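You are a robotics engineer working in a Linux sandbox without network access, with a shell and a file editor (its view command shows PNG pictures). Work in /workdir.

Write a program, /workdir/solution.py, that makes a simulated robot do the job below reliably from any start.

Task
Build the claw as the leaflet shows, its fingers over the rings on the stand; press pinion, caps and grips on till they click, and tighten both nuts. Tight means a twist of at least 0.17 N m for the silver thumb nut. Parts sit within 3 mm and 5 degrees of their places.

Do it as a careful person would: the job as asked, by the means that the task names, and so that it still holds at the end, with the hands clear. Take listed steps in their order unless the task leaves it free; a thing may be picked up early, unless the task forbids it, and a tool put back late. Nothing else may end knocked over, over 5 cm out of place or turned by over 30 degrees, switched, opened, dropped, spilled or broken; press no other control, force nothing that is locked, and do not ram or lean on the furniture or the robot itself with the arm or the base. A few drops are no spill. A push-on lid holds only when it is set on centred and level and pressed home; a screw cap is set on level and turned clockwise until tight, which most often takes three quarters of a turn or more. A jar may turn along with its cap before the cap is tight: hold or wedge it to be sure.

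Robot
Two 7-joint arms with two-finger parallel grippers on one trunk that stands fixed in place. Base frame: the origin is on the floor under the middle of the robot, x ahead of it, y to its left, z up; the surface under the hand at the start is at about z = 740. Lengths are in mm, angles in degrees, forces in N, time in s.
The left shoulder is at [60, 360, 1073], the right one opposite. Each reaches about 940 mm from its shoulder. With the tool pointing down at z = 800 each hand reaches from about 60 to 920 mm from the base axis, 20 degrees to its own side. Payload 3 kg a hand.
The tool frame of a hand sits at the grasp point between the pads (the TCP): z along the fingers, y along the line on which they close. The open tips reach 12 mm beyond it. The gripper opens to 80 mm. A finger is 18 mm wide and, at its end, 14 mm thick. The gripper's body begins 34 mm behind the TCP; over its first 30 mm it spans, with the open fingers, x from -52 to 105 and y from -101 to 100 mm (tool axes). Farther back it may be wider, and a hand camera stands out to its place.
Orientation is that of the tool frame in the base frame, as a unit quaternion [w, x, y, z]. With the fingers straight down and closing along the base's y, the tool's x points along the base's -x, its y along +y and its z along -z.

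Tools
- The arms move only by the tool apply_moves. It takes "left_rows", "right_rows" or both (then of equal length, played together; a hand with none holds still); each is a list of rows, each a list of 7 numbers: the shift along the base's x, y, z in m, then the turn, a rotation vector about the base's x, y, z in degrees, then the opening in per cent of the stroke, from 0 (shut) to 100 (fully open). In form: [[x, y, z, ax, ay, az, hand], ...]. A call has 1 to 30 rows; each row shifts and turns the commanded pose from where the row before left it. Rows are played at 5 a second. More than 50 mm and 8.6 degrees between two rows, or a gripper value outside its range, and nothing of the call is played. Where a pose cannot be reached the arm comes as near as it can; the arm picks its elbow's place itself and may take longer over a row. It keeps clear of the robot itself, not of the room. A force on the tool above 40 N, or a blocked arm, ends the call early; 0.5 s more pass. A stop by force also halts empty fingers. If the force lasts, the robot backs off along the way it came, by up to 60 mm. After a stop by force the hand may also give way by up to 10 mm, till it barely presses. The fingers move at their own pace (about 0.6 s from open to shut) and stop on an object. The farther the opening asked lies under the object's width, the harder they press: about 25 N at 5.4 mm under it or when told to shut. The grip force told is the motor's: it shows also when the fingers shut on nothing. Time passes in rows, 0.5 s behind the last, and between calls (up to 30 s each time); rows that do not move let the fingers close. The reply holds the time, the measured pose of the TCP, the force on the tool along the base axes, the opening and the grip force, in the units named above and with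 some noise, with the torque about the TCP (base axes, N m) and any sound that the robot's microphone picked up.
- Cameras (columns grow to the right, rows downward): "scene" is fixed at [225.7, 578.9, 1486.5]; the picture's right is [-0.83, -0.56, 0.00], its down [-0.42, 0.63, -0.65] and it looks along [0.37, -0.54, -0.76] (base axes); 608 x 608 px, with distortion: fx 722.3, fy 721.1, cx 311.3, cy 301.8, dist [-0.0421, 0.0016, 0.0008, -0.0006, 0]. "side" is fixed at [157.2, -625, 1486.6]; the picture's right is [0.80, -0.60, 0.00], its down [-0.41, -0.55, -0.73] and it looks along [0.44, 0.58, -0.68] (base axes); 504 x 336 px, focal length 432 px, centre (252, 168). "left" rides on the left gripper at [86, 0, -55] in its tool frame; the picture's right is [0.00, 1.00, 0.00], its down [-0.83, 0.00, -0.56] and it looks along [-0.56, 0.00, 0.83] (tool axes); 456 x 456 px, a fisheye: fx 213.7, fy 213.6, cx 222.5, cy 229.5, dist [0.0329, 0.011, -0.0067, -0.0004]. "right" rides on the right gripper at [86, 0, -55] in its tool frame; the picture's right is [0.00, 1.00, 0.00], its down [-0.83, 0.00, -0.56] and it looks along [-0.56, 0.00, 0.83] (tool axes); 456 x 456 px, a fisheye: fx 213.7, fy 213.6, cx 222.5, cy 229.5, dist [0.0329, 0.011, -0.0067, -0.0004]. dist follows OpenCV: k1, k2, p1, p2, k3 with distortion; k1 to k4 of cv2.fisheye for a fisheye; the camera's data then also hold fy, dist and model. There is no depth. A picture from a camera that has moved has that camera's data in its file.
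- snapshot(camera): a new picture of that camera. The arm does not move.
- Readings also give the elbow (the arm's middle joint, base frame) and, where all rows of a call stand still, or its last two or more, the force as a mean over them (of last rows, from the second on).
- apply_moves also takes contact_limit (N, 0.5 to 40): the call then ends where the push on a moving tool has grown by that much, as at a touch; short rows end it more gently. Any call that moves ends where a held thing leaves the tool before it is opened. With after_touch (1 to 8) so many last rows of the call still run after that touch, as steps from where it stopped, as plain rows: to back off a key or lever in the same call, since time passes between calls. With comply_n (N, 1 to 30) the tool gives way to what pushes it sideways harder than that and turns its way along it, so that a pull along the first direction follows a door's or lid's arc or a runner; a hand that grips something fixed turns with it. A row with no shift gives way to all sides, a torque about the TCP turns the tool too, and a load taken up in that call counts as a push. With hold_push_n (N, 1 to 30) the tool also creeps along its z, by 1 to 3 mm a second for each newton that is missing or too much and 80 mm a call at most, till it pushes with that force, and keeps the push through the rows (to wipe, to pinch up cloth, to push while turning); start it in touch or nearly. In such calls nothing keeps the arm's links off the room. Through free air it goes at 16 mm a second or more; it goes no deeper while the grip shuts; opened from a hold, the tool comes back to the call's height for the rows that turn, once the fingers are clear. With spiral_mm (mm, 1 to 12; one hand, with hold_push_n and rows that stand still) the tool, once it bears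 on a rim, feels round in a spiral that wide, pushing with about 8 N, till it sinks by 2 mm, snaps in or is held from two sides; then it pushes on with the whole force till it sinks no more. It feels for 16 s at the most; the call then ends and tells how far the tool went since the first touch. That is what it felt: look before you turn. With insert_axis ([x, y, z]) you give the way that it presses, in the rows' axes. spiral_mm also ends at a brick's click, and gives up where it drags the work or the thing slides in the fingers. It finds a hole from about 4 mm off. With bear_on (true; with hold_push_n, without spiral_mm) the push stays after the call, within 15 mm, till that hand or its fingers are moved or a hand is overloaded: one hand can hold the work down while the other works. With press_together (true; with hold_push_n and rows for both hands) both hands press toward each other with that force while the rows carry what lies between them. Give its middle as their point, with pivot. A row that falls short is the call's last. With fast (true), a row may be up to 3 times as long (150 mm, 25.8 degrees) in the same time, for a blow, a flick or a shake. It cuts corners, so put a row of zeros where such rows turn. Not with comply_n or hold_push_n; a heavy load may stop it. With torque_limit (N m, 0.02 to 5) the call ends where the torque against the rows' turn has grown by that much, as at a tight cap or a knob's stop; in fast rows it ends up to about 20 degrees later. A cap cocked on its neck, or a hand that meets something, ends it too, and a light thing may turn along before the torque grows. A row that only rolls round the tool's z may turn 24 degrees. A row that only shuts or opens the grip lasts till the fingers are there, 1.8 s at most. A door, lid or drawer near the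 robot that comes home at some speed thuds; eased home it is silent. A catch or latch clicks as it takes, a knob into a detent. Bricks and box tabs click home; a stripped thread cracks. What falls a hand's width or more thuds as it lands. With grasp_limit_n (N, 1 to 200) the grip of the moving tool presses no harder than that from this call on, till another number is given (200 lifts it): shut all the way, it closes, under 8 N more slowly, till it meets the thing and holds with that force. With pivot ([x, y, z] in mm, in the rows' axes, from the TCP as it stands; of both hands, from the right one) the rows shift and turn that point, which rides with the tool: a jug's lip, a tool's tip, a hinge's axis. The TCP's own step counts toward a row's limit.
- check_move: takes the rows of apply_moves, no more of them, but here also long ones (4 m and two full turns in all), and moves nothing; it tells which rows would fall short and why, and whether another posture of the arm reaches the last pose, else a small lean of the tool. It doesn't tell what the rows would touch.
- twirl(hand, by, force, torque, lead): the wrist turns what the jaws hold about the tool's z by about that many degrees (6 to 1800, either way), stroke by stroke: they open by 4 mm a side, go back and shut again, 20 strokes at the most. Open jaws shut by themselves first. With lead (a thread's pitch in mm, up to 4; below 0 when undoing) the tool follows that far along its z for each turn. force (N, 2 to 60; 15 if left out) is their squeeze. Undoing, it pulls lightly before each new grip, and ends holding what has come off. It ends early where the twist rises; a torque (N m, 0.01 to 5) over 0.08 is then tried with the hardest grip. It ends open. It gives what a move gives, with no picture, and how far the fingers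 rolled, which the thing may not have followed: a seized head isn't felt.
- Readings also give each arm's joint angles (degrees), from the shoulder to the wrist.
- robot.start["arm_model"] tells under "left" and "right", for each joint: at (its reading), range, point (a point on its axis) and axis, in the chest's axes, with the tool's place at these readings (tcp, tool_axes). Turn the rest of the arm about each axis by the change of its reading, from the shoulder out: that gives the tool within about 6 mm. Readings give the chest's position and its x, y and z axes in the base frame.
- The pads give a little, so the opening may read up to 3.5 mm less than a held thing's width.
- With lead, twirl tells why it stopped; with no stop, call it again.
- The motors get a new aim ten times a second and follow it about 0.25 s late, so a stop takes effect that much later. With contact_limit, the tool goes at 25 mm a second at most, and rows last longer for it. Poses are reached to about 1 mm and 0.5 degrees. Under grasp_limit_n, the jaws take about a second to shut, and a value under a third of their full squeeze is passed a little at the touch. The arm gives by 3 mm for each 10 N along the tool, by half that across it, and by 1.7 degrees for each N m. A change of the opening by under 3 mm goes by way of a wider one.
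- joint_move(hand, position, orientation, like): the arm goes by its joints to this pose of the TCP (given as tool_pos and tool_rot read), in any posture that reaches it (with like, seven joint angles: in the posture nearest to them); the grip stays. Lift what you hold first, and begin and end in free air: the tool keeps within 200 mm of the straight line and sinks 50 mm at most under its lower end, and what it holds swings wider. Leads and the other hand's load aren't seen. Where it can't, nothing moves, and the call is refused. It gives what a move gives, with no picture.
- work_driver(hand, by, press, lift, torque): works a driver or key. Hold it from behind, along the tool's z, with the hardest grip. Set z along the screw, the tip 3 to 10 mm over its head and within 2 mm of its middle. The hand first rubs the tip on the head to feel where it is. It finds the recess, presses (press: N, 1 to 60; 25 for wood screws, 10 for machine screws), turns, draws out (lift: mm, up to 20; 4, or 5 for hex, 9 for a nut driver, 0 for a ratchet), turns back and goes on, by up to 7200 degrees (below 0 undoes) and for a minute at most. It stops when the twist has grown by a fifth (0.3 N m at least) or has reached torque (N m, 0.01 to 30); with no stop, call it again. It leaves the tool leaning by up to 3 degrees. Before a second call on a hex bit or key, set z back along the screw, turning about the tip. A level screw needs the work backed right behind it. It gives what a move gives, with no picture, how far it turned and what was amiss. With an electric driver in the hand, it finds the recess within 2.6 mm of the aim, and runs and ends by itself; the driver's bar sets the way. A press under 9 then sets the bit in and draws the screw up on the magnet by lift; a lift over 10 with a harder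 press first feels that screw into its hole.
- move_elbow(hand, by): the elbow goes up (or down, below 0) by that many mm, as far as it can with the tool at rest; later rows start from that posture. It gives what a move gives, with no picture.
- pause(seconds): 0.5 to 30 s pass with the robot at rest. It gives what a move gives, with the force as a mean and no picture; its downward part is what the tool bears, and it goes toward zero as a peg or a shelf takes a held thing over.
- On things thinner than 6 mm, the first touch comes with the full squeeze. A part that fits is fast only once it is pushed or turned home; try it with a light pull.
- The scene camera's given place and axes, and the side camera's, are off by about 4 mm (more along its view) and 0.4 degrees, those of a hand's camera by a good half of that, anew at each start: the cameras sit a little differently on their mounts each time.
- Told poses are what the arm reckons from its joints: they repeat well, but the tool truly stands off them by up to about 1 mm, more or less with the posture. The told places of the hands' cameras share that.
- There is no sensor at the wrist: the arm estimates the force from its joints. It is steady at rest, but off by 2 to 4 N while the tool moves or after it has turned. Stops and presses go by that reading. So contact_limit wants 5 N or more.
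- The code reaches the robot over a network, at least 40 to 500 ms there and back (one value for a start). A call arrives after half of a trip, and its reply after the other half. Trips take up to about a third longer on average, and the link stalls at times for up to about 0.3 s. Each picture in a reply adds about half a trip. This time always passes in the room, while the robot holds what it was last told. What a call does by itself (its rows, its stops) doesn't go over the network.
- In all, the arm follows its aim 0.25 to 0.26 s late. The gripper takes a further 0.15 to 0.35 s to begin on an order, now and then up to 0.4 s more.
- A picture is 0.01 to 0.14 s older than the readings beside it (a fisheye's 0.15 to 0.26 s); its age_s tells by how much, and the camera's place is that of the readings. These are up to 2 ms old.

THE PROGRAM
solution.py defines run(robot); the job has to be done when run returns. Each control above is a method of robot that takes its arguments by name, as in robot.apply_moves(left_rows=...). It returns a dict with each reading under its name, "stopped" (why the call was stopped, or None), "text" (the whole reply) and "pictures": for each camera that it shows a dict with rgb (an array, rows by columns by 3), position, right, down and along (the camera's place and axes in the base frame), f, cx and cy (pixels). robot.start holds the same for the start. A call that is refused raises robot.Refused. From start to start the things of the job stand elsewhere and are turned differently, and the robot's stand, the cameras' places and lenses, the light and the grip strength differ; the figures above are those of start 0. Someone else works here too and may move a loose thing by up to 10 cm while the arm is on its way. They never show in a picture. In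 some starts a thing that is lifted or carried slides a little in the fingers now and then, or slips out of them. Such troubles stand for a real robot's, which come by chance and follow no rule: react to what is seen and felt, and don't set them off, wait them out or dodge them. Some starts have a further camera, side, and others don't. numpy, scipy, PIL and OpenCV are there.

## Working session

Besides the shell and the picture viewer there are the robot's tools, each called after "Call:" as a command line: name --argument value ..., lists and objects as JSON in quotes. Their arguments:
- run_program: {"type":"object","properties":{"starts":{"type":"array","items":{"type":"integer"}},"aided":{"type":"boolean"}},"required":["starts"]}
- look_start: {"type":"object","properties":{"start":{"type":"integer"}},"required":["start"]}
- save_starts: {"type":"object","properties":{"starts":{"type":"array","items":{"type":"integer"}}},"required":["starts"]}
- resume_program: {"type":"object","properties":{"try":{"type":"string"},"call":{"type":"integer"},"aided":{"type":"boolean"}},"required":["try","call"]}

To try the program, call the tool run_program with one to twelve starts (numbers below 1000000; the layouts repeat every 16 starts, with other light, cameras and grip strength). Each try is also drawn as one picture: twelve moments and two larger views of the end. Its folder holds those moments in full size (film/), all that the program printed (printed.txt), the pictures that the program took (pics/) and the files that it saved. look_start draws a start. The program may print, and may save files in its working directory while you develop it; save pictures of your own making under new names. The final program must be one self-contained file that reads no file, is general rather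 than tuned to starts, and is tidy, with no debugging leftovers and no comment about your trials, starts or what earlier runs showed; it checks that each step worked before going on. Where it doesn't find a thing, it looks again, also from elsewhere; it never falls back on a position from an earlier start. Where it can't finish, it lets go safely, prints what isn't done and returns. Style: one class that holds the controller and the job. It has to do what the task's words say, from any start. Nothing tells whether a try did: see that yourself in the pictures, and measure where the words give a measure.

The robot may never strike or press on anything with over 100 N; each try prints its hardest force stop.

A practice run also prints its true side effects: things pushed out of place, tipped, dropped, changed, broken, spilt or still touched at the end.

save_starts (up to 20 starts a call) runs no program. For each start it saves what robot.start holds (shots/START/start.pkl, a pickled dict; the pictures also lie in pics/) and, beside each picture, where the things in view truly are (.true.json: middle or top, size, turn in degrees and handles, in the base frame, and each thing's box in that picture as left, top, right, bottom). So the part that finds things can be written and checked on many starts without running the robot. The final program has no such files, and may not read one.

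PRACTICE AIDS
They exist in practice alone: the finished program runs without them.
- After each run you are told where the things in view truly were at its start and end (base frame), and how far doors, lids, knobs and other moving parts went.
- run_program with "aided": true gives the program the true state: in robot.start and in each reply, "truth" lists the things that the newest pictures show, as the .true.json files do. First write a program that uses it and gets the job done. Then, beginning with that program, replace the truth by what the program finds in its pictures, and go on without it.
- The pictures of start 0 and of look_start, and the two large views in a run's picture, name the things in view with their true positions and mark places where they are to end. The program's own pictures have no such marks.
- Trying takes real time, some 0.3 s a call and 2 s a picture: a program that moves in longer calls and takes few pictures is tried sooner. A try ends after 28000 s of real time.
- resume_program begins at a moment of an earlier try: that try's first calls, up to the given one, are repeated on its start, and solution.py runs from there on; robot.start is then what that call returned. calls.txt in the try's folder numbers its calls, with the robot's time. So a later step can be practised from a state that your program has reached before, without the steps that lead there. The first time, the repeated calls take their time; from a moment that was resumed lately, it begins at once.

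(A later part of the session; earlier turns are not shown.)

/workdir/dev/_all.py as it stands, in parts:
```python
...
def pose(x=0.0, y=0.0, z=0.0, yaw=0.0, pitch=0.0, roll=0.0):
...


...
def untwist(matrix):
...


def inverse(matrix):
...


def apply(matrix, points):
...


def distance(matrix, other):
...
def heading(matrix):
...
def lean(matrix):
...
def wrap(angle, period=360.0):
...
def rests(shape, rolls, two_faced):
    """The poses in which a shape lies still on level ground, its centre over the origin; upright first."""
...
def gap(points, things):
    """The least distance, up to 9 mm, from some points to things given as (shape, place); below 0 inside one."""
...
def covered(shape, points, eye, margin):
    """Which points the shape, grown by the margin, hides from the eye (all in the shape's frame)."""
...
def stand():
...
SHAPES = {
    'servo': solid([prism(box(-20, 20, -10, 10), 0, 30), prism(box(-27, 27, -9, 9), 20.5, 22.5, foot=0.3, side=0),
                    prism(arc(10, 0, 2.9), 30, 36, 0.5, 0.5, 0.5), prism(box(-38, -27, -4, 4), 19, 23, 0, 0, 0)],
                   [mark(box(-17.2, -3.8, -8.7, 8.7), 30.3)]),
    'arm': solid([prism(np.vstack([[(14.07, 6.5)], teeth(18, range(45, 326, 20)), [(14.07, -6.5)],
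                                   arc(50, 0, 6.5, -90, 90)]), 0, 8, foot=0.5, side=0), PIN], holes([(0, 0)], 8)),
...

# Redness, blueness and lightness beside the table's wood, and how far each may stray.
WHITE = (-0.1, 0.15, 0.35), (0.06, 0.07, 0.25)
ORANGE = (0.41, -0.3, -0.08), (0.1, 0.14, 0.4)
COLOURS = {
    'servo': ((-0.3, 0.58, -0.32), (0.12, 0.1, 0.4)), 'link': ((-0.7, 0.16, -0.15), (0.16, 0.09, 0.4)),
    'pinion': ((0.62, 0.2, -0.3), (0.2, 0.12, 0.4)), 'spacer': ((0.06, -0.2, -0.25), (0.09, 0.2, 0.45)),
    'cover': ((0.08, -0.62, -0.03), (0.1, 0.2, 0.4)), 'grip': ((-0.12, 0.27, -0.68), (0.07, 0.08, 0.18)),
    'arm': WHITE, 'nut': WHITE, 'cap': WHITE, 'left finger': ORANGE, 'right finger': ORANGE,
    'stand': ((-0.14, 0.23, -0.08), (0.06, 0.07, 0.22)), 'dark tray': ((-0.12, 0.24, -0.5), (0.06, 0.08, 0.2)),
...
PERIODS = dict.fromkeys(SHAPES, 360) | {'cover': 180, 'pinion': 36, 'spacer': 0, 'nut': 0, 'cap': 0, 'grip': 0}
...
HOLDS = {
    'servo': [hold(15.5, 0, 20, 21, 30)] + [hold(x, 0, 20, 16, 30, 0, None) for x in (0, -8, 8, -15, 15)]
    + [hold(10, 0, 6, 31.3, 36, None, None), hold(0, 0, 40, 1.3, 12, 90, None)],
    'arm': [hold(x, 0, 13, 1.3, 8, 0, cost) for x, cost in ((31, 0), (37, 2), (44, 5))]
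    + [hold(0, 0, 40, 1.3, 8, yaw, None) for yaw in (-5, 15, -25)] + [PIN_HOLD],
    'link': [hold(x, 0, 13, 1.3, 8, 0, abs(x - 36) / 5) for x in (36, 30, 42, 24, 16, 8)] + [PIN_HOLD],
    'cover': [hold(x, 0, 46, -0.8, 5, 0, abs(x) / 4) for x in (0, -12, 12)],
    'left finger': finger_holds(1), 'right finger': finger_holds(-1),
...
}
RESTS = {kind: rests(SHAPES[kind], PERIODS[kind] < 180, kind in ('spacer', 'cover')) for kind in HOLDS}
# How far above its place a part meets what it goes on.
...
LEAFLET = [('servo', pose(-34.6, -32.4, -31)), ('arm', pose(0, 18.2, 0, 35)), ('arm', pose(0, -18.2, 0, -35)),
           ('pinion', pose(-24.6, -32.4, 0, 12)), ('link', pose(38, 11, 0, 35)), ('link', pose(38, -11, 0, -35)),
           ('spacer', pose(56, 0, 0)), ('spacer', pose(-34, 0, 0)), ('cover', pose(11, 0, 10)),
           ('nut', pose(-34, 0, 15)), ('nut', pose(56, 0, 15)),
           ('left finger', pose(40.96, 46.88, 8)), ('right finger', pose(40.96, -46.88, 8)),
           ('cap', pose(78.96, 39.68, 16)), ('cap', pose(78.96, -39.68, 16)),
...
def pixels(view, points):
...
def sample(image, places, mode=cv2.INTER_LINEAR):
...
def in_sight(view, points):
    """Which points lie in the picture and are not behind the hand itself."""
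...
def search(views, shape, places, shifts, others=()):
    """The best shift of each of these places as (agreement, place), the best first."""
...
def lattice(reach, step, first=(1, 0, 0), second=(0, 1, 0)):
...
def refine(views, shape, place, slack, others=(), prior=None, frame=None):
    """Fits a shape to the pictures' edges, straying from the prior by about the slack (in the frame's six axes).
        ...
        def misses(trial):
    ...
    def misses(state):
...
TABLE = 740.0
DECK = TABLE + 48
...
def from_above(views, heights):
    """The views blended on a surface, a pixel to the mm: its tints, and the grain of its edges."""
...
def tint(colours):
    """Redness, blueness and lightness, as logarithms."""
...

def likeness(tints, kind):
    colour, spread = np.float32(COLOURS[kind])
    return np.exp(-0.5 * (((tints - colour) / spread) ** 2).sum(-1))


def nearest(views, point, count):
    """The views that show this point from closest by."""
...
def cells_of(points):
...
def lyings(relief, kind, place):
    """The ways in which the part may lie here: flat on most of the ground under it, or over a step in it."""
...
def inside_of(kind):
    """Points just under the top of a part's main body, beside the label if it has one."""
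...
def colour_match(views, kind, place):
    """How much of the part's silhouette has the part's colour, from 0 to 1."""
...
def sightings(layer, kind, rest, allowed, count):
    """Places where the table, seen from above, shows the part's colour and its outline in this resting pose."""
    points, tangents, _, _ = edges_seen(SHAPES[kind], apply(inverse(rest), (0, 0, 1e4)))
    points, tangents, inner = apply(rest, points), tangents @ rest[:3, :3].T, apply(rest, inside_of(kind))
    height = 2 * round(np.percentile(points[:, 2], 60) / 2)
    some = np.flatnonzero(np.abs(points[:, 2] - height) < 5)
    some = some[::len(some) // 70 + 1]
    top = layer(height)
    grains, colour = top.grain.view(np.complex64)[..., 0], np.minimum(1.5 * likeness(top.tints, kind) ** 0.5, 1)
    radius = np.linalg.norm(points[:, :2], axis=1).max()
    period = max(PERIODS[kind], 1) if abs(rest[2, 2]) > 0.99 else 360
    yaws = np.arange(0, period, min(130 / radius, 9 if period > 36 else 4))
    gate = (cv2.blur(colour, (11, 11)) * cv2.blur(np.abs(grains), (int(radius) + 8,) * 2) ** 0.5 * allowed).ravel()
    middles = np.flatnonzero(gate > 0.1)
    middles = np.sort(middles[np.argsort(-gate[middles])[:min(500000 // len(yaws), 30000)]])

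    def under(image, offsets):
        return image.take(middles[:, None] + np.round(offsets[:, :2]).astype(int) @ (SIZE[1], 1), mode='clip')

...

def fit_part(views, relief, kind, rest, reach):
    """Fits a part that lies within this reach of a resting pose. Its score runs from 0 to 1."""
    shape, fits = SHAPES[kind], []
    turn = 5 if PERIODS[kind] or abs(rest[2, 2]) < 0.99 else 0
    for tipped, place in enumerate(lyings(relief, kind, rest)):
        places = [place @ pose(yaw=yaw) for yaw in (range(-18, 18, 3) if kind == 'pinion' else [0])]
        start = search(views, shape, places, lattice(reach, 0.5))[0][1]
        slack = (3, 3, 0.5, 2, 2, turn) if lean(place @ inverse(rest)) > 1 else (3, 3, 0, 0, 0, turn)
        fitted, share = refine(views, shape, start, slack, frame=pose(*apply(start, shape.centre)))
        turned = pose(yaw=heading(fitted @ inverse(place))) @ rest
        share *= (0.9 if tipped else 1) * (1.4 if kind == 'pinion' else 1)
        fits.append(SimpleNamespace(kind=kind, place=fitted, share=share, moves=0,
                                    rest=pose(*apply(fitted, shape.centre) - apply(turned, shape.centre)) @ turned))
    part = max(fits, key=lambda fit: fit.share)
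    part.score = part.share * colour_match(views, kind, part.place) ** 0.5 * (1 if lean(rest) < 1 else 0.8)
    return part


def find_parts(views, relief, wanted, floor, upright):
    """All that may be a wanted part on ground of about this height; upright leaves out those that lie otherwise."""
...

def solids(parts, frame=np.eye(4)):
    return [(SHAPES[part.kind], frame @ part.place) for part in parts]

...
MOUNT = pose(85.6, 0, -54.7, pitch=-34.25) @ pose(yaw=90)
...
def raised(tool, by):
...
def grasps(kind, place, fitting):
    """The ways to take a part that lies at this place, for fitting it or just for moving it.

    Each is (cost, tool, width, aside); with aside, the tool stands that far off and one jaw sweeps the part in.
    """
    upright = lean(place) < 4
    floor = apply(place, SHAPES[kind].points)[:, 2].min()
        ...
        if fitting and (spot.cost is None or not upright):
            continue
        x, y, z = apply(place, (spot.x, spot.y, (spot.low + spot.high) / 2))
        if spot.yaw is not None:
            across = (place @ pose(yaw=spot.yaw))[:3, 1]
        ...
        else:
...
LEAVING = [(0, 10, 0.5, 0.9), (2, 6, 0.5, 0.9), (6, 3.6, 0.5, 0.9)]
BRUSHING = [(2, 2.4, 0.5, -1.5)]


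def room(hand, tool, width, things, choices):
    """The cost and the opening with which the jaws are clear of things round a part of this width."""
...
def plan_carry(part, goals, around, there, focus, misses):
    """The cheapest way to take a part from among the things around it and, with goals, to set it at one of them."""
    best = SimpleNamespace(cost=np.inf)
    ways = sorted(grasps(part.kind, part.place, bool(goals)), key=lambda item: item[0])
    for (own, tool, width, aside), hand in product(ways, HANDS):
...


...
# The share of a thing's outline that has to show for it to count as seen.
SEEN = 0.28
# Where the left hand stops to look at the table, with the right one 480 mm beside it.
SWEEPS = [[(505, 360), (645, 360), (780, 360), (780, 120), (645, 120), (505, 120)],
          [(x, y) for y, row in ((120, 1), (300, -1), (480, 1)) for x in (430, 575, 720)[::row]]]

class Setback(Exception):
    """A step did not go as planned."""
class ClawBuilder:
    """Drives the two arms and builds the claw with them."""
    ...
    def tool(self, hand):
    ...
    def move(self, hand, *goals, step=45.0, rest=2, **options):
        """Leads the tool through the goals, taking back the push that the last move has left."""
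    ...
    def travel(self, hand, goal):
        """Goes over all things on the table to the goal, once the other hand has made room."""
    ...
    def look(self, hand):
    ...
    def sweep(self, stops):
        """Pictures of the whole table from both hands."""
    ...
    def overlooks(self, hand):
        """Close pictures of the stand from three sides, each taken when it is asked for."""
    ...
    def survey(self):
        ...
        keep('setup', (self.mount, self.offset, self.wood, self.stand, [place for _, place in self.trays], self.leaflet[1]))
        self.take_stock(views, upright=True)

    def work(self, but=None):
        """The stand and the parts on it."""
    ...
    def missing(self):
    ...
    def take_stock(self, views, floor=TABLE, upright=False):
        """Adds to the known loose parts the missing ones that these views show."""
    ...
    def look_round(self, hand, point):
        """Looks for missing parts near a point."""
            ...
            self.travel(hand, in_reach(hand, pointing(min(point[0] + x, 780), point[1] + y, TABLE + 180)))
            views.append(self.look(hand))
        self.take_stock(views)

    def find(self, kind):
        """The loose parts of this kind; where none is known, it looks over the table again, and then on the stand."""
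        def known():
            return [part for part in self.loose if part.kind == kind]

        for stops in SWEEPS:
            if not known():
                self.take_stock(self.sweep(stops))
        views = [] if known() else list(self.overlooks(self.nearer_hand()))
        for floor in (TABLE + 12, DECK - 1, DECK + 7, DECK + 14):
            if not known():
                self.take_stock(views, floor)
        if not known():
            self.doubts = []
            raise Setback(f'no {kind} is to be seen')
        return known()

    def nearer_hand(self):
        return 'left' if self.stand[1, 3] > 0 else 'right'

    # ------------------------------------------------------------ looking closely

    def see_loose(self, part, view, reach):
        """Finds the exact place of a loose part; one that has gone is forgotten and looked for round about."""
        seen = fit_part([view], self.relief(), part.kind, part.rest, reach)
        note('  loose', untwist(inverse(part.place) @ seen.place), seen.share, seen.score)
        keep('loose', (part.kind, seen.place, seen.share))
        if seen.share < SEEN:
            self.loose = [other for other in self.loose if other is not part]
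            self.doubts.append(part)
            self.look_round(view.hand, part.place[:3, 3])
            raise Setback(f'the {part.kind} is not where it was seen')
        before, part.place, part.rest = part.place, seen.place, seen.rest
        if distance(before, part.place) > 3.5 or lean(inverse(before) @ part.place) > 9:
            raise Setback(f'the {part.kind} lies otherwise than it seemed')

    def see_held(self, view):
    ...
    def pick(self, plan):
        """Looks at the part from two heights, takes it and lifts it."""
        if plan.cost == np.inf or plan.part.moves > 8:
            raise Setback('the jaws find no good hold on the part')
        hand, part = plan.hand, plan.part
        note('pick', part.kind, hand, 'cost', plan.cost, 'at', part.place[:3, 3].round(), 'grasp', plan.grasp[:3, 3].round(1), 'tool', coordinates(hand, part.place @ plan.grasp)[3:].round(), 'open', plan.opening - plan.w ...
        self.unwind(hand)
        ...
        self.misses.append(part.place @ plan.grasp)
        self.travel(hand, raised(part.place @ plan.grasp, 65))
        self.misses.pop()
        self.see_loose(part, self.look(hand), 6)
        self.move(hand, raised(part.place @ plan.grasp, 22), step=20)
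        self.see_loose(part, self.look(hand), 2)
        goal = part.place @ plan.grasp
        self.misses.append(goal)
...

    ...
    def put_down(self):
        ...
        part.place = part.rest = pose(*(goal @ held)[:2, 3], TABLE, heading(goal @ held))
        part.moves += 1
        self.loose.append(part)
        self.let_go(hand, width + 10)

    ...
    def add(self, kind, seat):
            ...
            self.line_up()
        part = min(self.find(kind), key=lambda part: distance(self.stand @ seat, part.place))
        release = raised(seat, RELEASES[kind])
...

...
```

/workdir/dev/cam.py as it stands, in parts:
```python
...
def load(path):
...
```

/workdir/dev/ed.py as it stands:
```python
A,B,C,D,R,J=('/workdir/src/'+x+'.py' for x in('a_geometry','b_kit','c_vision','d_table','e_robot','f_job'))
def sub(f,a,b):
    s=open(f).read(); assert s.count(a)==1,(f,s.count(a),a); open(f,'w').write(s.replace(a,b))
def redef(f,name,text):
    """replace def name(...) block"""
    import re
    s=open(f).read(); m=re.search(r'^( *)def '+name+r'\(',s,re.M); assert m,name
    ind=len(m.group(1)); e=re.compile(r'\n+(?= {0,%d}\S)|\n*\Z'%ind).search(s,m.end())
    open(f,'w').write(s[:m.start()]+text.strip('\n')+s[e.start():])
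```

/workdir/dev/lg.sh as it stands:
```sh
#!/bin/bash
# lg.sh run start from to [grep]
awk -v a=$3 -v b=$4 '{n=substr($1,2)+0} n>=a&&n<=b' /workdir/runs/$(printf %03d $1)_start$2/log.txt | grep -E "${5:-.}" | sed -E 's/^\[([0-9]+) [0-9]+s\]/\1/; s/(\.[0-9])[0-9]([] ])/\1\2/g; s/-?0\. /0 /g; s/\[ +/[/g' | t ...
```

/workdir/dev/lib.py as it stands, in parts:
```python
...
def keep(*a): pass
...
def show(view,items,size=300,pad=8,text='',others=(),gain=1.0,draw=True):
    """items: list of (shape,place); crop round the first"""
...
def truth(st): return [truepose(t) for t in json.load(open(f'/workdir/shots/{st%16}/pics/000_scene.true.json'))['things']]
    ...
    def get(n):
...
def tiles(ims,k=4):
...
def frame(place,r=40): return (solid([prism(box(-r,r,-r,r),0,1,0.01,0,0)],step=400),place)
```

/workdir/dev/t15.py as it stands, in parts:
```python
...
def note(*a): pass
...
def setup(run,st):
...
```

```bash
cd /workdir/dev && cat > /tmp/e.py <<'E'
from ed import *
sub(D,"""    radius = np.linalg.norm(points[:, :2], axis=1).max()
    period =""","""    colour *= 1 - 0.7 * cv2.blur(colour, (120, 120))
    radius = np.linalg.norm(points[:, :2], axis=1).max()
    period =""")
E
PYTHONPATH=. python /tmp/e.py && (time python t15.py 15 35 36 37 38 39 40 41 43 45 46 47 > /tmp/a.txt 2>&1 & time python t15.py 13 > /tmp/b.txt 2>&1; wait; cat /tmp/a.txt /tmp/b.txt)
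```

```text
35 17 21s low: | extra: link 722,553 0.30/0.29 grip 560,62 0.28/0.27 cap 616,186 0.22/0.22 grip 561,263 0.22/0.20 nut 568,183 0.21/0.20 cap 640,621 0.20/0.20 cap 588,-283 0.23/0.16
36 19 25s low: cap 422,201 0.27/0.27 | extra: link 721,553 0.31/0.29 grip 561,63 0.22/0.22 nut 624,351 0.20/0.19 grip 788,60 0.19/0.16
37 19 25s low: pinion 862,-240 0.35/0.35 | extra: cap 646,445 0.29/0.28 cap 585,-297 0.27/0.26 servo 562,-104 0.20/0.18 cap 642,270 0.23/0.23 grip 561,363 0.22/0.18 nut 668,407 0.18/0.17 grip 786,363 0.20/0.15
38 19 28s low: | extra: cap 634,262 0.30/0.30 servo 779,-158 0.27/0.21 grip 561,159 0.22/0.18 grip 561,363 0.22/0.18 nut 585,261 0.16/0.16
39 19 21s low: nut 810,-221 0.30/0.29 | extra: cap 590,256 0.26/0.26 cap 624,484 0.22/0.22 grip 560,163 0.22/0.19 grip 553,366 0.21/0.17 nut 640,444 0.18/0.17
40 18 26s low: | extra: arm 880,-142 0.22/0.21 servo 657,-96 0.20/0.20 nut 533,410 0.24/0.24
41 19 24s low: | extra: cap 526,142 0.26/0.25 servo 741,-331 0.21/0.17 cap 640,171 0.23/0.23 nut 373,561 0.20/0.20 nut 386,-528 0.18/0.18 grip 676,-130 0.29/0.16 cap 661,174 0.16/0.16 spacer 727,-283 0.21/0.17 spacer 818,-283 0.20/0.16
43 19 20s low: spacer 766,-348 0.21/0.21 | extra: link 831,605 0.30/0.24 cap 697,198 0.26/0.26 grip 614,110 0.25/0.25 servo 753,-332 0.19/0.15 spacer 726,-283 0.21/0.17
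45 17 20s low: nut 814,-313 0.35/0.34 | extra: servo 638,-88 0.18/0.18 grip 622,363 0.21/0.21 grip 619,159 0.19/0.19 cap 458,90 0.20/0.20
46 19 22s low: | extra: cap 459,300 0.30/0.29 servo 781,-204 0.18/0.15 grip 560,411 0.20/0.16 nut 535,387 0.16/0.16
47 19 21s low: pinion 713,-114 0.30/0.28 spacer 752,395 0.16/0.16 | extra: nut 797,387 0.21/0.21 grip 561,160 0.21/0.18 grip 560,363 0.20/0.15
476 MB
16 19 21s low: servo 673,-382 0.23/0.23 spacer 1021,145 0.28/0.27 | extra: grip 561,62 0.30/0.30 link 772,552 0.32/0.25 cap 536,128 0.28/0.28 cap 635,162 0.28/0.27
17 19 23s low: | extra: grip 806,-149 0.32/0.29 servo 576,-131 0.23/0.18 nut 664,204 0.16/0.16 spacer 671,-265 0.18/0.17 spacer 677,-282 0.17/0.15
18 19 24s low: | extra: cap 636,329 0.23/0.23 cap 622,329 0.20/0.20 nut 590,321 0.18/0.18 grip 561,363 0.20/0.16 grip 562,160 0.19/0.16 spacer 981,-130 0.17/0.17
20 19 29s low: pinion 680,-417 0.32/0.31 | extra: grip 561,62 0.26/0.25 cap 639,619 0.20/0.20 nut 626,351 0.16/0.16
21 19 22s low: | extra: servo 574,-87 0.26/0.26 cap 646,445 0.25/0.25 nut 668,407 0.17/0.17 grip 560,362 0.20/0.16
23 19 24s low: pinion 585,-145 0.37/0.35 nut 813,-219 0.32/0.31 | extra: cap 591,256 0.24/0.24 grip 561,163 0.20/0.17 grip 553,367 0.19/0.16
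24 19 24s low: pinion 718,-106 0.40/0.35 spacer 712,137 0.17/0.17 | extra: cap 548,376 0.25/0.25 servo 626,-98 0.15/0.15 arm 879,-144 0.16/0.15 nut 540,413 0.16/0.16 spacer 744,145 0.15/0.15
25 19 21s low: servo 654,-149 0.39/0.36 | extra: grip 634,89 0.24/0.24 arm 393,562 0.17/0.16 grip 592,287 0.22/0.18 nut 684,177 0.16/0.16 spacer 722,-265 0.18/0.16
26 18 22s low: pinion 886,167 0.28/0.28 grip 331,-321 0.26/0.25 | extra: servo 917,-279 0.33/0.28 grip 339,136 0.20/0.20 cap 735,261 0.19/0.19 grip 336,321 0.18/0.18 nut 686,258 0.18/0.18
27 19 23s low: spacer 772,96 0.19/0.19 | extra: cap 698,199 0.27/0.27 grip 620,112 0.20/0.20 servo 815,-330 0.19/0.15 spacer 781,-117 0.16/0.16
28 19 24s low: | extra: nut 372,560 0.26/0.26 cap 493,162 0.25/0.25 spacer 693,328 0.24/0.24 grip 616,315 0.19/0.19 spacer 683,335 0.17/0.17
31 18 17s low: pinion 714,-114 0.38/0.35 | extra: nut 800,391 0.21/0.21 grip 561,363 0.23/0.19 grip 562,160 0.21/0.18
396 MB
real	8m38.618s
user	8m1.646s
sys	0m1.880s

real	9m16.010s
user	16m47.761s
sys	0m3.903s
```

```bash
cd /workdir/dev && cat > t16.py <<'E'
from t15 import *
for a in sys.argv[1:]:
    run,st=map(int,a.split('/'))
    b,vs,C,V=setup(run,st); del C,V; t=time.time()
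    b.take_stock(vs,upright=True)
    print(a,len(b.loose),dict(b.missing()),[(k,p[:2,3].round()) for k,p in truth(st) if k in b.missing()],[(p.kind,p.place[:2,3].round(),round(p.score,2)) for p in b.loose if p.kind in b.missing() or p.score<.3],flush=True)
E
export OMP_NUM_THREADS=1 OPENBLAS_NUM_THREADS=1; (python t16.py 15/35 15/40 15/45 15/36 15/43 & python t16.py 13/26 13/31 13/16 13/24 13/27; wait)
```

```text
15/35 17 {'servo': 1, 'spacer': 1} [('servo', array([ 586., -301.])), ('spacer', array([ 463., -349.])), ('spacer', array([ 794., -261.]))] [('spacer', array([ 794., -261.]), np.float64(0.49))]
13/26 18 {'spacer': 1} [('spacer', array([ 679., -333.])), ('spacer', array([ 540., -214.]))] [('spacer', array([ 679., -333.]), np.float64(0.64)), ('pinion', array([886., 167.]), np.float64(0.28)), ('grip', array([ 331., -321.]), np.float64(0.25))]
15/40 18 {'spacer': 1} [('spacer', array([ 626., -208.])), ('spacer', array([568.,  83.]))] [('spacer', array([ 626., -207.]), np.float64(0.69))]
13/31 18 {'spacer': 1} [('spacer', array([ 645., -300.])), ('spacer', array([ 614., -370.]))] [('spacer', array([ 644., -300.]), np.float64(0.55))]
15/45 17 {'spacer': 2} [('spacer', array([ 532., -154.])), ('spacer', array([ 600., -343.]))] []
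13/16 19 {} [] [('servo', array([ 673., -382.]), np.float64(0.23)), ('spacer', array([1021.,  145.]), np.float64(0.27))]
15/36 19 {} [] [('cap', array([422., 201.]), np.float64(0.27))]
13/24 19 {} [] [('spacer', array([712., 137.]), np.float64(0.17))]
15/43 19 {} [] [('spacer', array([ 766., -348.]), np.float64(0.21))]
13/27 19 {} [] [('spacer', array([772.,  96.]), np.float64(0.19))]
```

```bash
cd /workdir/dev && cat > /tmp/e.py <<'E'
from ed import *
sub(D,"""    colour *= 1 - 0.7 * cv2.blur(colour, (120, 120))
""","")
E
PYTHONPATH=. python /tmp/e.py; cat > t17.py <<'E'
from t15 import *
for a in sys.argv[1:]:
    run,st=map(int,a.split('/'))
    b,vs,C,V=setup(run,st); del C,V; t=time.time()
    relief=b.relief(); floor=TABLE
    layer = lru_cache(2)(lambda height: from_above(vs, np.clip(relief, floor, floor + 4) + height))
    allowed=(relief >= floor) & (relief < floor + 12.3)
    tp=[p for k,p in truth(st) if k=='servo'][0]
    P=sightings(layer,'servo',RESTS['servo'][0],allowed,20)
    rank=[i for i,p in enumerate(P) if np.linalg.norm((p-tp)[:2,3])<6 and abs(wrap(heading(p)-heading(tp)))<20]
    T=layer(30).tints; pts=apply(tp,inside_of('servo')); tt=np.median(T[cells_of(pts)],0)
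    tr=np.median(T[cells_of(apply(b.trays[0][1],lattice(80,10)))],0)
    close=nearest(vs,tp[:3,3],4); close=[v for v in close if v.hand==close[0].hand]
    f=fit_part(close[:3],relief,'servo',tp,2.5)
    print(a,rank,tt,'tray',tr,'z',tp[2,3],round(f.share,2),round(f.score,2),flush=True)
E
export OMP_NUM_THREADS=1 OPENBLAS_NUM_THREADS=1; (python t17.py 15/{35,36,37,38,39,40,41,43,45,46,47} >/tmp/a.txt & python t17.py 13/{16,17,18,20,21,23,24,25,26,27,28,31} > /tmp/b.txt; wait); cat /tmp/a.txt /tmp/b.txt
```

```text
15/35 [0] [-0.35  0.6  -0.31] tray [-0.32  0.42 -0.14] z 744.0 0.44 0.41
15/36 [0] [-0.36  0.62 -0.41] tray [-0.35  0.44 -0.04] z 740.0 0.52 0.48
15/37 [7] [-0.19  0.37 -0.07] tray [-0.3   0.39 -0.04] z 740.0 0.59 0.38
15/38 [0] [-0.38  0.64 -0.26] tray [-0.33  0.42 -0.04] z 744.0 0.44 0.4
15/39 [0] [-0.32  0.57 -0.17] tray [-0.31  0.4  -0.02] z 744.0 0.46 0.43
15/40 [0] [-0.27  0.54 -0.25] tray [-0.3   0.4  -0.14] z 744.0 0.46 0.42
15/41 [0] [-0.41  0.66 -0.37] tray [-0.33  0.43 -0.09] z 744.0 0.51 0.48
15/43 [0] [-0.29  0.55 -0.23] tray [-0.3   0.42 -0.07] z 744.0 0.42 0.38
15/45 [0] [-0.24  0.52 -0.24] tray [-0.3   0.4  -0.08] z 740.0 0.56 0.52
15/46 [0] [-0.23  0.49 -0.25] tray [-0.3   0.39 -0.05] z 740.0 0.69 0.63
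15/47 [0] [-0.36  0.59 -0.34] tray [-0.3   0.37 -0.2 ] z 740.0 0.42 0.39
13/16 [0] [-0.26  0.52 -0.19] tray [-0.3   0.41 -0.13] z 744.0 0.52 0.48
13/17 [0] [-0.32  0.58 -0.37] tray [-0.3   0.39 -0.06] z 740.0 0.5 0.45
13/18 [0] [-0.24  0.5  -0.36] tray [-0.31  0.4  -0.01] z 740.0 0.6 0.52
13/20 [0] [-0.28  0.53 -0.32] tray [-0.29  0.39  0.04] z 740.0 0.5 0.46
13/21 [0] [-0.17  0.39 -0.15] tray [-0.29  0.39  0.02] z 740.0 0.57 0.43
13/23 [0] [-0.34  0.6  -0.18] tray [-0.33  0.41 -0.04] z 744.0 0.4 0.37
13/24 [0] [-0.33  0.6  -0.3 ] tray [-0.31  0.4  -0.08] z 744.0 0.45 0.42
13/25 [0] [-0.33  0.59 -0.35] tray [-0.31  0.4  -0.09] z 744.0 0.39 0.36
13/26 [0] [-0.22  0.5  -0.39] tray [-0.32  0.42 -0.03] z 740.0 0.57 0.47
13/27 [0] [-0.27  0.54 -0.23] tray [-0.3   0.41 -0.06] z 744.0 0.51 0.48
13/28 [0] [-0.3   0.57 -0.34] tray [-0.31  0.41 -0.07] z 740.0 0.64 0.6
13/31 [0] [-0.31  0.59 -0.31] tray [-0.31  0.41 -0.13] z 740.0 0.53 0.47
```

```bash
cd /workdir/dev && cat > /tmp/e.py <<'E'
from ed import *
sub(B,"""# Redness, blueness and lightness beside the table's wood, and how far each may stray.
""","""# Redness, blueness and lightness beside the table's wood, and how far each may stray; a second pair is for glare.
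""")
sub(B,"""    'servo': ((-0.3, 0.58, -0.32), (0.12, 0.1, 0.4)), 'link': ((-0.7, 0.16, -0.15), (0.16, 0.09, 0.4)),
""","""    'servo': ((-0.31, 0.58, -0.3), (0.11, 0.09, 0.4), (-0.18, 0.4, -0.12), (0.045, 0.07, 0.4)),
    'link': ((-0.7, 0.16, -0.15), (0.16, 0.09, 0.4)),
""")
redef(D,'likeness','''
def likeness(tints, kind):
    shades = np.float32(COLOURS[kind]).reshape(-1, 2, 3)
    return np.exp(-0.5 * np.min([(((tints - colour) / spread) ** 2).sum(-1) for colour, spread in shades], 0))
''')
sub(D,"""def fit_part(views, relief, kind, rest, reach):""","""def fit_part(views, relief, kind, rest, reach, others=()):""")
sub(D,"""lattice(reach, 0.5))[0][1]
        slack""","""lattice(reach, 0.5), others)[0][1]
        slack""")
sub(D,"""refine(views, shape, start, slack, frame=""","""refine(views, shape, start, slack, others, frame=""")
sub(D,"""def solids(parts,""",'''def middle_of(part):
    return apply(part.place, SHAPES[part.kind].centre)


def hidden(part, tool, things):
    """Whether these things hide much of a part from the camera of a hand at this pose."""
    points, eye = apply(part.place, SHAPES[part.kind].points[::11]), (tool @ MOUNT)[:3, 3]
    behind = [covered(shape, apply(inverse(place), points), apply(inverse(place), eye), -1) for shape, place in things]
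    return np.any(behind, 0).mean() > 0.4


def solids(parts,''')
sub(R,"""    best = SimpleNamespace(cost=np.inf)
""","""    best = SimpleNamespace(part=part, cost=np.inf)
""")
sub(R,"""            continue
        plan = dict(""","""            continue
        extra += 8 * sum(hidden(part, raised(tool, height), there[:2]) for height, _ in LOOKS)
        plan = dict(""")
sub(R,"""BRUSHING = [(2, 2.4, 0.5, -1.5)]
""","""BRUSHING = [(2, 2.4, 0.5, -1.5)]
# The heights from which the hand looks at a part before it takes it, and how far round its place it is looked for.
LOOKS = (65, 6), (22, 2)
""")
sub(J,"""SEEN = 0.28
""","""SEEN = 0.28
# The scores from which something on the table is surely a part, and from which it is worth a closer look.
SURE, FAINT = 0.33, 0.15
""")
sub(J,"""        self.take_stock(views, upright=True)""","""        self.adopt(self.spot(views, upright=True), FAINT)""")
redef(J,'take_stock','''
    def spot(self, views, floor=TABLE, upright=False):
        """All that may be a missing part in these views; what was looked at in vain before counts for less."""
        found = find_parts(views, self.relief(), self.missing(), floor, upright)
        note('stock', dict(self.missing()) if self.loose else '', floor)
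        for part, doubt in product(found, self.doubts):
            if part.kind == doubt.kind and np.linalg.norm(middle_of(part) - middle_of(doubt)) < 8:
                part.score /= 2
        return found

    def adopt(self, found, due):
        """Adds the likeliest of these finds to the known loose parts."""
        for part in sorted(found, key=lambda part: -part.score * len(SHAPES[part.kind].points) ** 0.25):
            apart = gap(apply(part.place, inside_of(part.kind)), solids(self.loose) + self.work()[1:]) > 0
            if apart and part.score > due and part.kind in self.missing():
                self.loose.append(part)
                note('  found', part.kind, part.place[:3, 3].round(), part.share, part.score, 'lean', lean(part.place)) if self.built or part.score < 0.3 or lean(part.place) > 1 else 0
''')
sub(J,"""            views.append(self.look(hand))
        self.take_stock(views)""","""            views.append(self.look(hand))
        self.adopt(self.spot(views), SURE)""")
redef(J,'find','''
    def find(self, kind):
        """The loose parts of this kind; where none is known, it looks over the table and the stand again."""
        def known():
            return [part for part in self.loose if part.kind == kind]

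        def searches():
            yield self.spot(self.sweep(SWEEPS[0]))
            views = list(self.overlooks(self.nearer_hand()))
            for floor in (TABLE + 12, DECK - 1, DECK + 7, DECK + 14):
                yield self.spot(views, floor)
            yield self.spot(self.sweep(SWEEPS[1]))

        for part in known():
            if part.score < FAINT:
                self.forget(part)
        found = []
        for more in () if known() else searches():
            found += more
            self.adopt(more, SURE)
            if known():
                break
        self.adopt([part for part in found if part.kind == kind], FAINT)
        if not known():
            self.doubts = []
            raise Setback(f'no {kind} is to be seen')
        return known()

    def forget(self, part):
        self.loose = [other for other in self.loose if other is not part]
        self.doubts.append(part)
''')
redef(J,'see_loose','''
    def see_loose(self, part, view, reach):
        """Finds the exact place of a loose part; one that has gone is forgotten and looked for round about."""
        seen = fit_part([view], self.relief(), part.kind, part.rest, reach, self.work()[:1])
        note('  loose', untwist(inverse(part.place) @ seen.place), seen.share, seen.score)
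        keep('loose', (part.kind, seen.place, seen.share))
        if seen.share < SEEN:
            self.forget(part)
            self.look_round(view.hand, part.place[:3, 3])
            raise Setback(f'the {part.kind} is not where it was seen')
        before, part.place, part.rest = part.place, seen.place, seen.rest
        if distance(before, part.place) > 3.5 or lean(inverse(before) @ part.place) > 9:
            raise Setback(f'the {part.kind} lies otherwise than it seemed')
''')
sub(J,"""        if plan.cost == np.inf or plan.part.moves > 8:
            raise Setback('the jaws find no good hold on the part')
        hand, part = plan.hand, plan.part
""","""        part = plan.part
        part.score /= 2
        if plan.cost == np.inf or part.moves > 8:
            raise Setback(f'the jaws find no good hold on the {part.kind}')
        hand = plan.hand
""")
sub(J,'''"""Looks at the part from two heights, takes it and lifts it."""''','''"""Looks at the part from two heights, takes it and lifts it. Each try that fails halves the trust in it."""''')
sub(J,"""        self.travel(hand, raised(part.place @ plan.grasp, 65))
        self.misses.pop()
        self.see_loose(part, self.look(hand), 6)
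        self.move(hand, raised(part.place @ plan.grasp, 22), step=20)
        self.see_loose(part, self.look(hand), 2)
""","""        self.travel(hand, raised(part.place @ plan.grasp, LOOKS[0]))
        self.misses.pop()
        self.see_loose(part, hand, 6)
        self.move(hand, raised(part.place @ plan.grasp, LOOKS[1]), step=20)
        self.see_loose(part, hand, 2)
""")
sub(R,"for height, _ in LOOKS","for height in LOOKS")
sub(R,"""before it takes it, and how far round its place it is looked for.
LOOKS = (65, 6), (22, 2)""","""before it takes it.
LOOKS = 65, 22""")
sub(J,"""def see_loose(self, part, view, reach):""","""def see_loose(self, part, hand, reach):""")
sub(J,"""        seen = fit_part([view], self.relief(), part.kind, part.rest, reach, self.work()[:1])
""","""        stand = self.work()[:1]
        if hidden(part, self.tool(hand), stand):
            return
        seen = fit_part([self.look(hand)], self.relief(), part.kind, part.rest, reach, stand)
""")
sub(J,"self.look_round(view.hand, part","self.look_round(hand, part")
sub(J,"""        part.moves += 1
""","""        part.moves, part.score = part.moves + 1, 1.0
""")
sub(J,"""key=lambda part: distance(self.stand @ seat, part.place))""","""key=lambda part: (part.score < SURE, distance(self.stand @ seat, part.place)))""")
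E
PYTHONPATH=. python /tmp/e.py; sed -i 's/b.take_stock(vs,upright=True)/b.adopt(b.spot(vs,upright=True),FAINT)/g' t15.py t16.py t12.py t13.py; grep -n take_stock *.py ../src/*.py | grep -v _all; cat t12.py | head -30; ./lg.sh 15 47 215 300 | head -50
```

```text
t2.py:9:    b.take_stock(V,upright=True); P=PP[st]=b.loose
from lib import *
# replay survey of a run -> planner state
def state(run,st):
    import os
    f=f'/tmp/state_{run}_{st}.pkl'
    C=calls(run,st); V=views_of(C); s=[c['thing'] for c in C if c.get('tag')=='setup'][0]
    b=ClawBuilder.__new__(ClawBuilder); vs=[V(n) for n in list(shots(C))[:12]]
    b.stand=s[3]; b.trays=[(SHAPES[k],p) for k,p in zip(('blue tray','dark tray'),s[4])]; b.loose=[]; b.built=[]; b.doubts=[]; b.misses=[]
    if os.path.exists(f): Lf,b.loose=pickle.load(open(f,'rb')); b.leaflet=SHAPES['easel'],Lf
    else:
        b.leaflet=SHAPES['easel'],find_leaflet(vs,b.stand)@pose(roll=90); b.adopt(b.spot(vs,upright=True),FAINT); pickle.dump((b.leaflet[1],b.loose),open(f,'wb'))
    return b
def d(p): return f"{p.cost:.0f}"+(f"{p.hand[0]} t{180-lean(p.grasp):.0f} o{p.opening-p.width:.0f}/{vars(p).get('release',p.width+10)-p.width:.0f}" if p.cost<np.inf else '')
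if __name__=='__main__':
    b=state(13,20)
    cap=max([p for p in b.loose if p.kind=='cap'],key=lambda p:p.place[0,3]); print(cap.place[:3,3])
    p0=cap.place.copy()
    for dx,dy in ((0,0),(2,0),(0,2),(3,3),(0,5),(6,0),(-20,0),(-20,8),(-40,10),(-2,-2),(10,-10),(30,-30),(30,-50),(60,-70)):
        cap.place=pose(dx,dy)@p0; t=time.time()
        p=b.plan(cap); q=b.plan(cap,LEAFLET[16][1])
        print(dx,dy,d(p),vars(p).get("aside"),d(q),*( (coordinates(p.hand,cap.place@p.grasp).round(),round(spare_reach(p.hand,cap.place@p.grasp))) if p.cost<np.inf else ()),round(time.time()-t,1))
216 stand [-0.0 -0.6 -0.0] z -0.2 0.51
216 built spacer [0.1 1.1 0 0 ] 0.36
216 ===== 8 cover
216 pick cover right cost 2.5 at [722. -234. 752.] grasp [0 0 11.2] tool [0 0 0.] open 10 10
219 loose [0.1 -0.0 0 0 0 0.0] 0.7 0.71
221 loose [-0.2 -0.0 0 0 0 -0.0] 0.6 0.65
223 shut [-0.0 0.3 -0.3 0.4 0 0.0] w 44.9
226 STOPPED stopped in row 27 (right hand): the held thing left the tool; the commanded pose is now the measured one
226 SETBACK stopped in row 27 (right hand): the held thing left the tool; the commanded pose is now the measured one
234 stock {'cover': 1} 740.0
234 ===== 8 cover
253 stock {'cover': 1} 740.0
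283 stock {'cover': 1} 740.0
291 stock {'cover': 1} 752.0
291 stock {'cover': 1} 787.0
291 stock {'cover': 1} 795.0
291 stock {'cover': 1} 802.0
291 SETBACK no cover is to be seen
291 ===== 8 cover
```

```bash
cd /workdir/dev && cat > t18.py <<'E'
from t15 import *
b,vs,C,V=setup(15,47)
b.stand=[c['thing'] for c in C if c.get('tag')=='stand'][-1]
views=[V(n) for n in (232,234,287,289,291)]
print([t for t in views[2].truth if 'cover' in t['name']])
pickle.dump((b.stand,b.trays[0][1],b.trays[1][1],b.leaflet[1],views),open('/tmp/c47.pkl','wb'))
tiles([show(v,[frame(b.stand@pose(20),70)],size=420,draw=False) for v in views],3)
E
python t18.py
```

```text
[{'name': 'claw cover', 'centre': [654.0, 34.0, 805.0], 'size': [46.0, 112.0, 5.0], 'yaw': 78.0, 'tilt': 7, 'foot_top_z': [796.0, 814.0]}]
```

View /workdir/v/a.png

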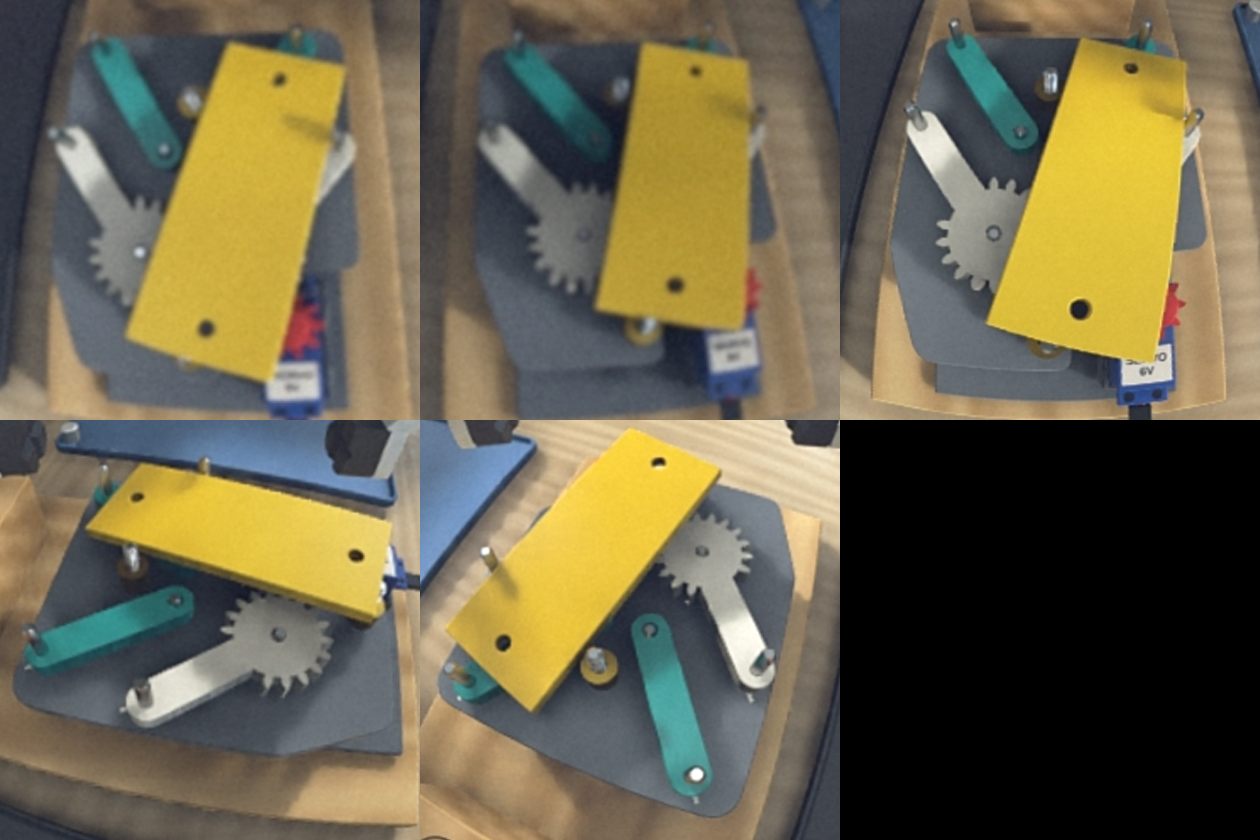

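```bash
cd /workdir/dev && cat > /tmp/e.py <<'E'
from ed import *
redef(D,'fit_part','''
def fit_part(views, relief, kind, rest, reach, others=()):
    """Fits a part that lies within this reach of a resting pose on the relief or, with none, of a pose in space.

    Its score runs from 0 to 1.
    """
    shape, fits, tumbled = SHAPES[kind], [], relief is None
    turn = 5 if PERIODS[kind] or abs(rest[2, 2]) < 0.99 else 0
    for tipped, place in enumerate([rest] if tumbled else lyings(relief, kind, rest)):
        places = [place @ pose(yaw=yaw) for yaw in (range(-18, 18, 3) if kind == 'pinion' else [0])]
        start = search(views, shape, places, lattice(reach, 0.5), others)[0][1]
        slack = (3, 3, 0.5, 2, 2, turn) if tumbled or lean(place @ inverse(rest)) > 1 else (3, 3, 0, 0, 0, turn)
        fitted, share = refine(views, shape, start, slack, others, frame=pose(*apply(start, shape.centre)))
        turned = fitted if tumbled else pose(yaw=heading(fitted @ inverse(place))) @ rest
        share *= (0.9 if tipped else 1) * (1.4 if kind == 'pinion' else 1)
        fits.append(SimpleNamespace(kind=kind, place=fitted, share=share, moves=0, tumbled=tumbled,
                                    rest=pose(*apply(fitted, shape.centre) - apply(turned, shape.centre)) @ turned))
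    part = max(fits, key=lambda fit: fit.share)
    part.score = part.share * colour_match(views, kind, part.place) ** 0.5 * (1 if lean(rest) < 1 else 0.8)
    return part
''')
sub(D,"""def middle_of(part):""",'''def colour_hull(views, kind, grid, stand):
    """How far each point of a grid lies outside the part's colour, summed over the views."""
    points, (shape, place) = grid.reshape(-1, 3), stand
    outside = np.zeros(len(points))
    for view in views:
        eye = view.camera[:3, 3]
        other = likeness(tint(cv2.blur(view.rgb, (3, 3)) / view.wood), kind) < 0.01
        other = ndimage.binary_opening(other, iterations=12 if kind == 'servo' else 3)
        away = np.float32(ndimage.distance_transform_edt(other) - ndimage.distance_transform_edt(~other).clip(0, 1))
        away = sample(away, pixels(view, points).reshape(len(grid), -1, 2)).ravel()
        away = away * np.linalg.norm(points - eye, axis=1) / view.lens['f']
        seen = in_sight(view, points) & ~covered(shape, apply(inverse(place), points), apply(inverse(place), eye), -1)
        outside += np.where(seen, away, 1)
    return outside.reshape(grid.shape[:3])


def find_tumbled(views, relief, kind, point, work):
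    """All that may be this part at any slant near a point: many poses wander at random into the hull of its colour."""
    shape, corner, random = SHAPES[kind], np.r_[point[:2] - 135, TABLE - 3], np.random.default_rng(0)
    grid = np.moveaxis(np.mgrid[:271:3, :271:3, :105:3], 0, -1) + corner
    field = colour_hull(views, kind, grid, work[0]) + np.clip(relief[cells_of(grid)] - grid[..., 2], 0, 6)
    points = (shape.points - shape.centre)[::len(shape.points) // 60]

    def misfit(middles, turns):
        cells = (middles[:, None] + points @ turns.transpose(0, 2, 1) - corner) / 3
        return ndimage.map_coordinates(field, cells.T, order=1, cval=50).mean(0)

    middles = random.choice(grid[field <= np.percentile(field, 0.2).clip(2)], 1500)
    turns = Rotation.from_quat(random.normal(size=(1500, 4))).as_matrix()
    costs = misfit(middles, turns)
    for step in np.geomspace(6, 0.3, 250):
        shifts, spins = step * random.normal(size=(2, len(costs), 3)) * random.random((2, len(costs), 1))
        trial = middles + shifts, turns @ Rotation.from_rotvec(spins / np.sqrt(points.var(0).sum() - points.var(0))).as_matrix()
        tried = misfit(*trial)
        better = tried < costs
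        middles[better], turns[better], costs[better] = trial[0][better], trial[1][better], tried[better]
    found = []
    for _ in range(12):
        best, place = costs.argmin(), np.eye(4)
        place[:3] = np.c_[turns[best], middles[best] - turns[best] @ shape.centre]
        for _ in range(2):
            place = refine(views, shape, place, (3, 3, 3, 8, 8, 8), work[:1], frame=pose(*middles[best]))[0]
        found.append(fit_part(views, None, kind, place, 1.5, work[:1]))
        costs[(np.linalg.norm(middles - middles[best], axis=1) < 6) & ((turns * turns[best]).sum((1, 2)) > 2.8)] += 100
    return found


def middle_of(part):''')
E
PYTHONPATH=. python /tmp/e.py; cat > t18.py <<'E'
from t15 import *
b=ClawBuilder.__new__(ClawBuilder)
b.stand,t0,t1,L,views=pickle.load(open('/tmp/c47.pkl','rb'))
b.trays=[(SHAPES['blue tray'],t0),(SHAPES['dark tray'],t1)]; b.leaflet=SHAPES['easel'],L
b.built=[SimpleNamespace(kind=k,place=p,seat=p) for k,p in LEAFLET[:8]]; b.loose=[]; b.misses=[]
for vs in (views[:2],views[2:]):
    t=time.time()
    F=find_tumbled(vs,b.relief(),'cover',apply(b.stand,(40,0,0)),b.work())
    print(round(time.time()-t,1))
    for f in F[:6]: print(middle_of(f),round(lean(f.place),1),round(heading(f.place)),round(f.share,2),round(f.score,2))
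f=max(F,key=lambda f:f.score)
tiles([show(v,solids([f]),size=300) for v in views],5)
print(resource.getrusage(0).ru_maxrss//1024,'MB')
E
python t18.py
```

```text
13.4
[663.23 -36.68 752.86] 136.7 -179 0.23 0.0
[668.4  -35.13 754.1 ] 40.0 3 0.26 0.0
[663.48 -37.09 750.56] 137.6 1 0.23 0.0
[668.29 -35.18 753.24] 139.4 -177 0.25 0.0
[656.76 -36.64 752.93] 43.8 -179 0.23 0.0
[656.63 -37.05 751.29] 43.0 1 0.23 0.0
14.0
[654.56  34.24 807.4 ] 169.8 168 0.6 0.47
[642.64  -2.1  782.65] 125.9 4 0.2 0.14
[650.4    7.73 789.8 ] 38.0 -179 0.09 0.06
[654.56  34.24 807.4 ] 169.8 -12 0.59 0.47
[654.58  34.23 807.38] 10.2 168 0.59 0.47
[646.64  -2.61 784.85] 126.5 179 0.2 0.14
347 MB
```

```bash
cd /workdir/dev && cat > /tmp/e.py <<'E'
from ed import *
sub(D,"/ view.wood), kind) < 0.01","/ view.wood), kind) < 0.06")
sub(D,"grid[..., 2], 0, 6)","grid[..., 2], 0, 15)")
sub(D,"""        best, place = costs.argmin(), np.eye(4)
        place[:3] = np.c_[turns[best], middles[best] - turns[best] @ shape.centre]
""","""        best, place = costs.argmin(), np.eye(4)
        place[:3] = np.c_[turns[best], middles[best]]
        place = place @ pose(roll=180 * (kind in TWO_FACED and lean(place) > 90)) @ pose(*-shape.centre)
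""")
sub(B,"""RESTS = {kind: rests(SHAPES[kind], PERIODS[kind] < 180, kind in ('spacer', 'cover')) for kind in HOLDS}""",
"""TWO_FACED = 'spacer', 'cover'
RESTS = {kind: rests(SHAPES[kind], PERIODS[kind] < 180, kind in TWO_FACED) for kind in HOLDS}""")
sub(B,"""abs(x) / 4) for x in (0, -12, 12)],""","""abs(x) / 4 if abs(x) < 20 else None) for x in range(-36, 37, 12)],""")
E
PYTHONPATH=. python /tmp/e.py; python t18.py
```

```text
11.3
[654.03  34.2  805.31] 6.5 -12 0.73 0.58
[654.03  34.2  805.32] 6.5 168 0.73 0.58
[654.03  34.2  805.31] 6.5 168 0.73 0.58
[654.03  34.2  805.32] 6.5 -12 0.73 0.58
[654.03  34.2  805.31] 6.5 -12 0.73 0.58
[654.03  34.2  805.31] 6.5 168 0.73 0.58
12.1
[654.58  34.23 807.38] 10.2 168 0.59 0.47
[654.58  34.23 807.38] 10.2 -12 0.59 0.47
[654.58  34.23 807.38] 10.2 168 0.59 0.47
[654.58  34.23 807.38] 10.2 -12 0.59 0.47
[654.58  34.23 807.38] 10.2 -12 0.59 0.47
[654.58  34.23 807.38] 10.2 168 0.59 0.47
350 MB
```

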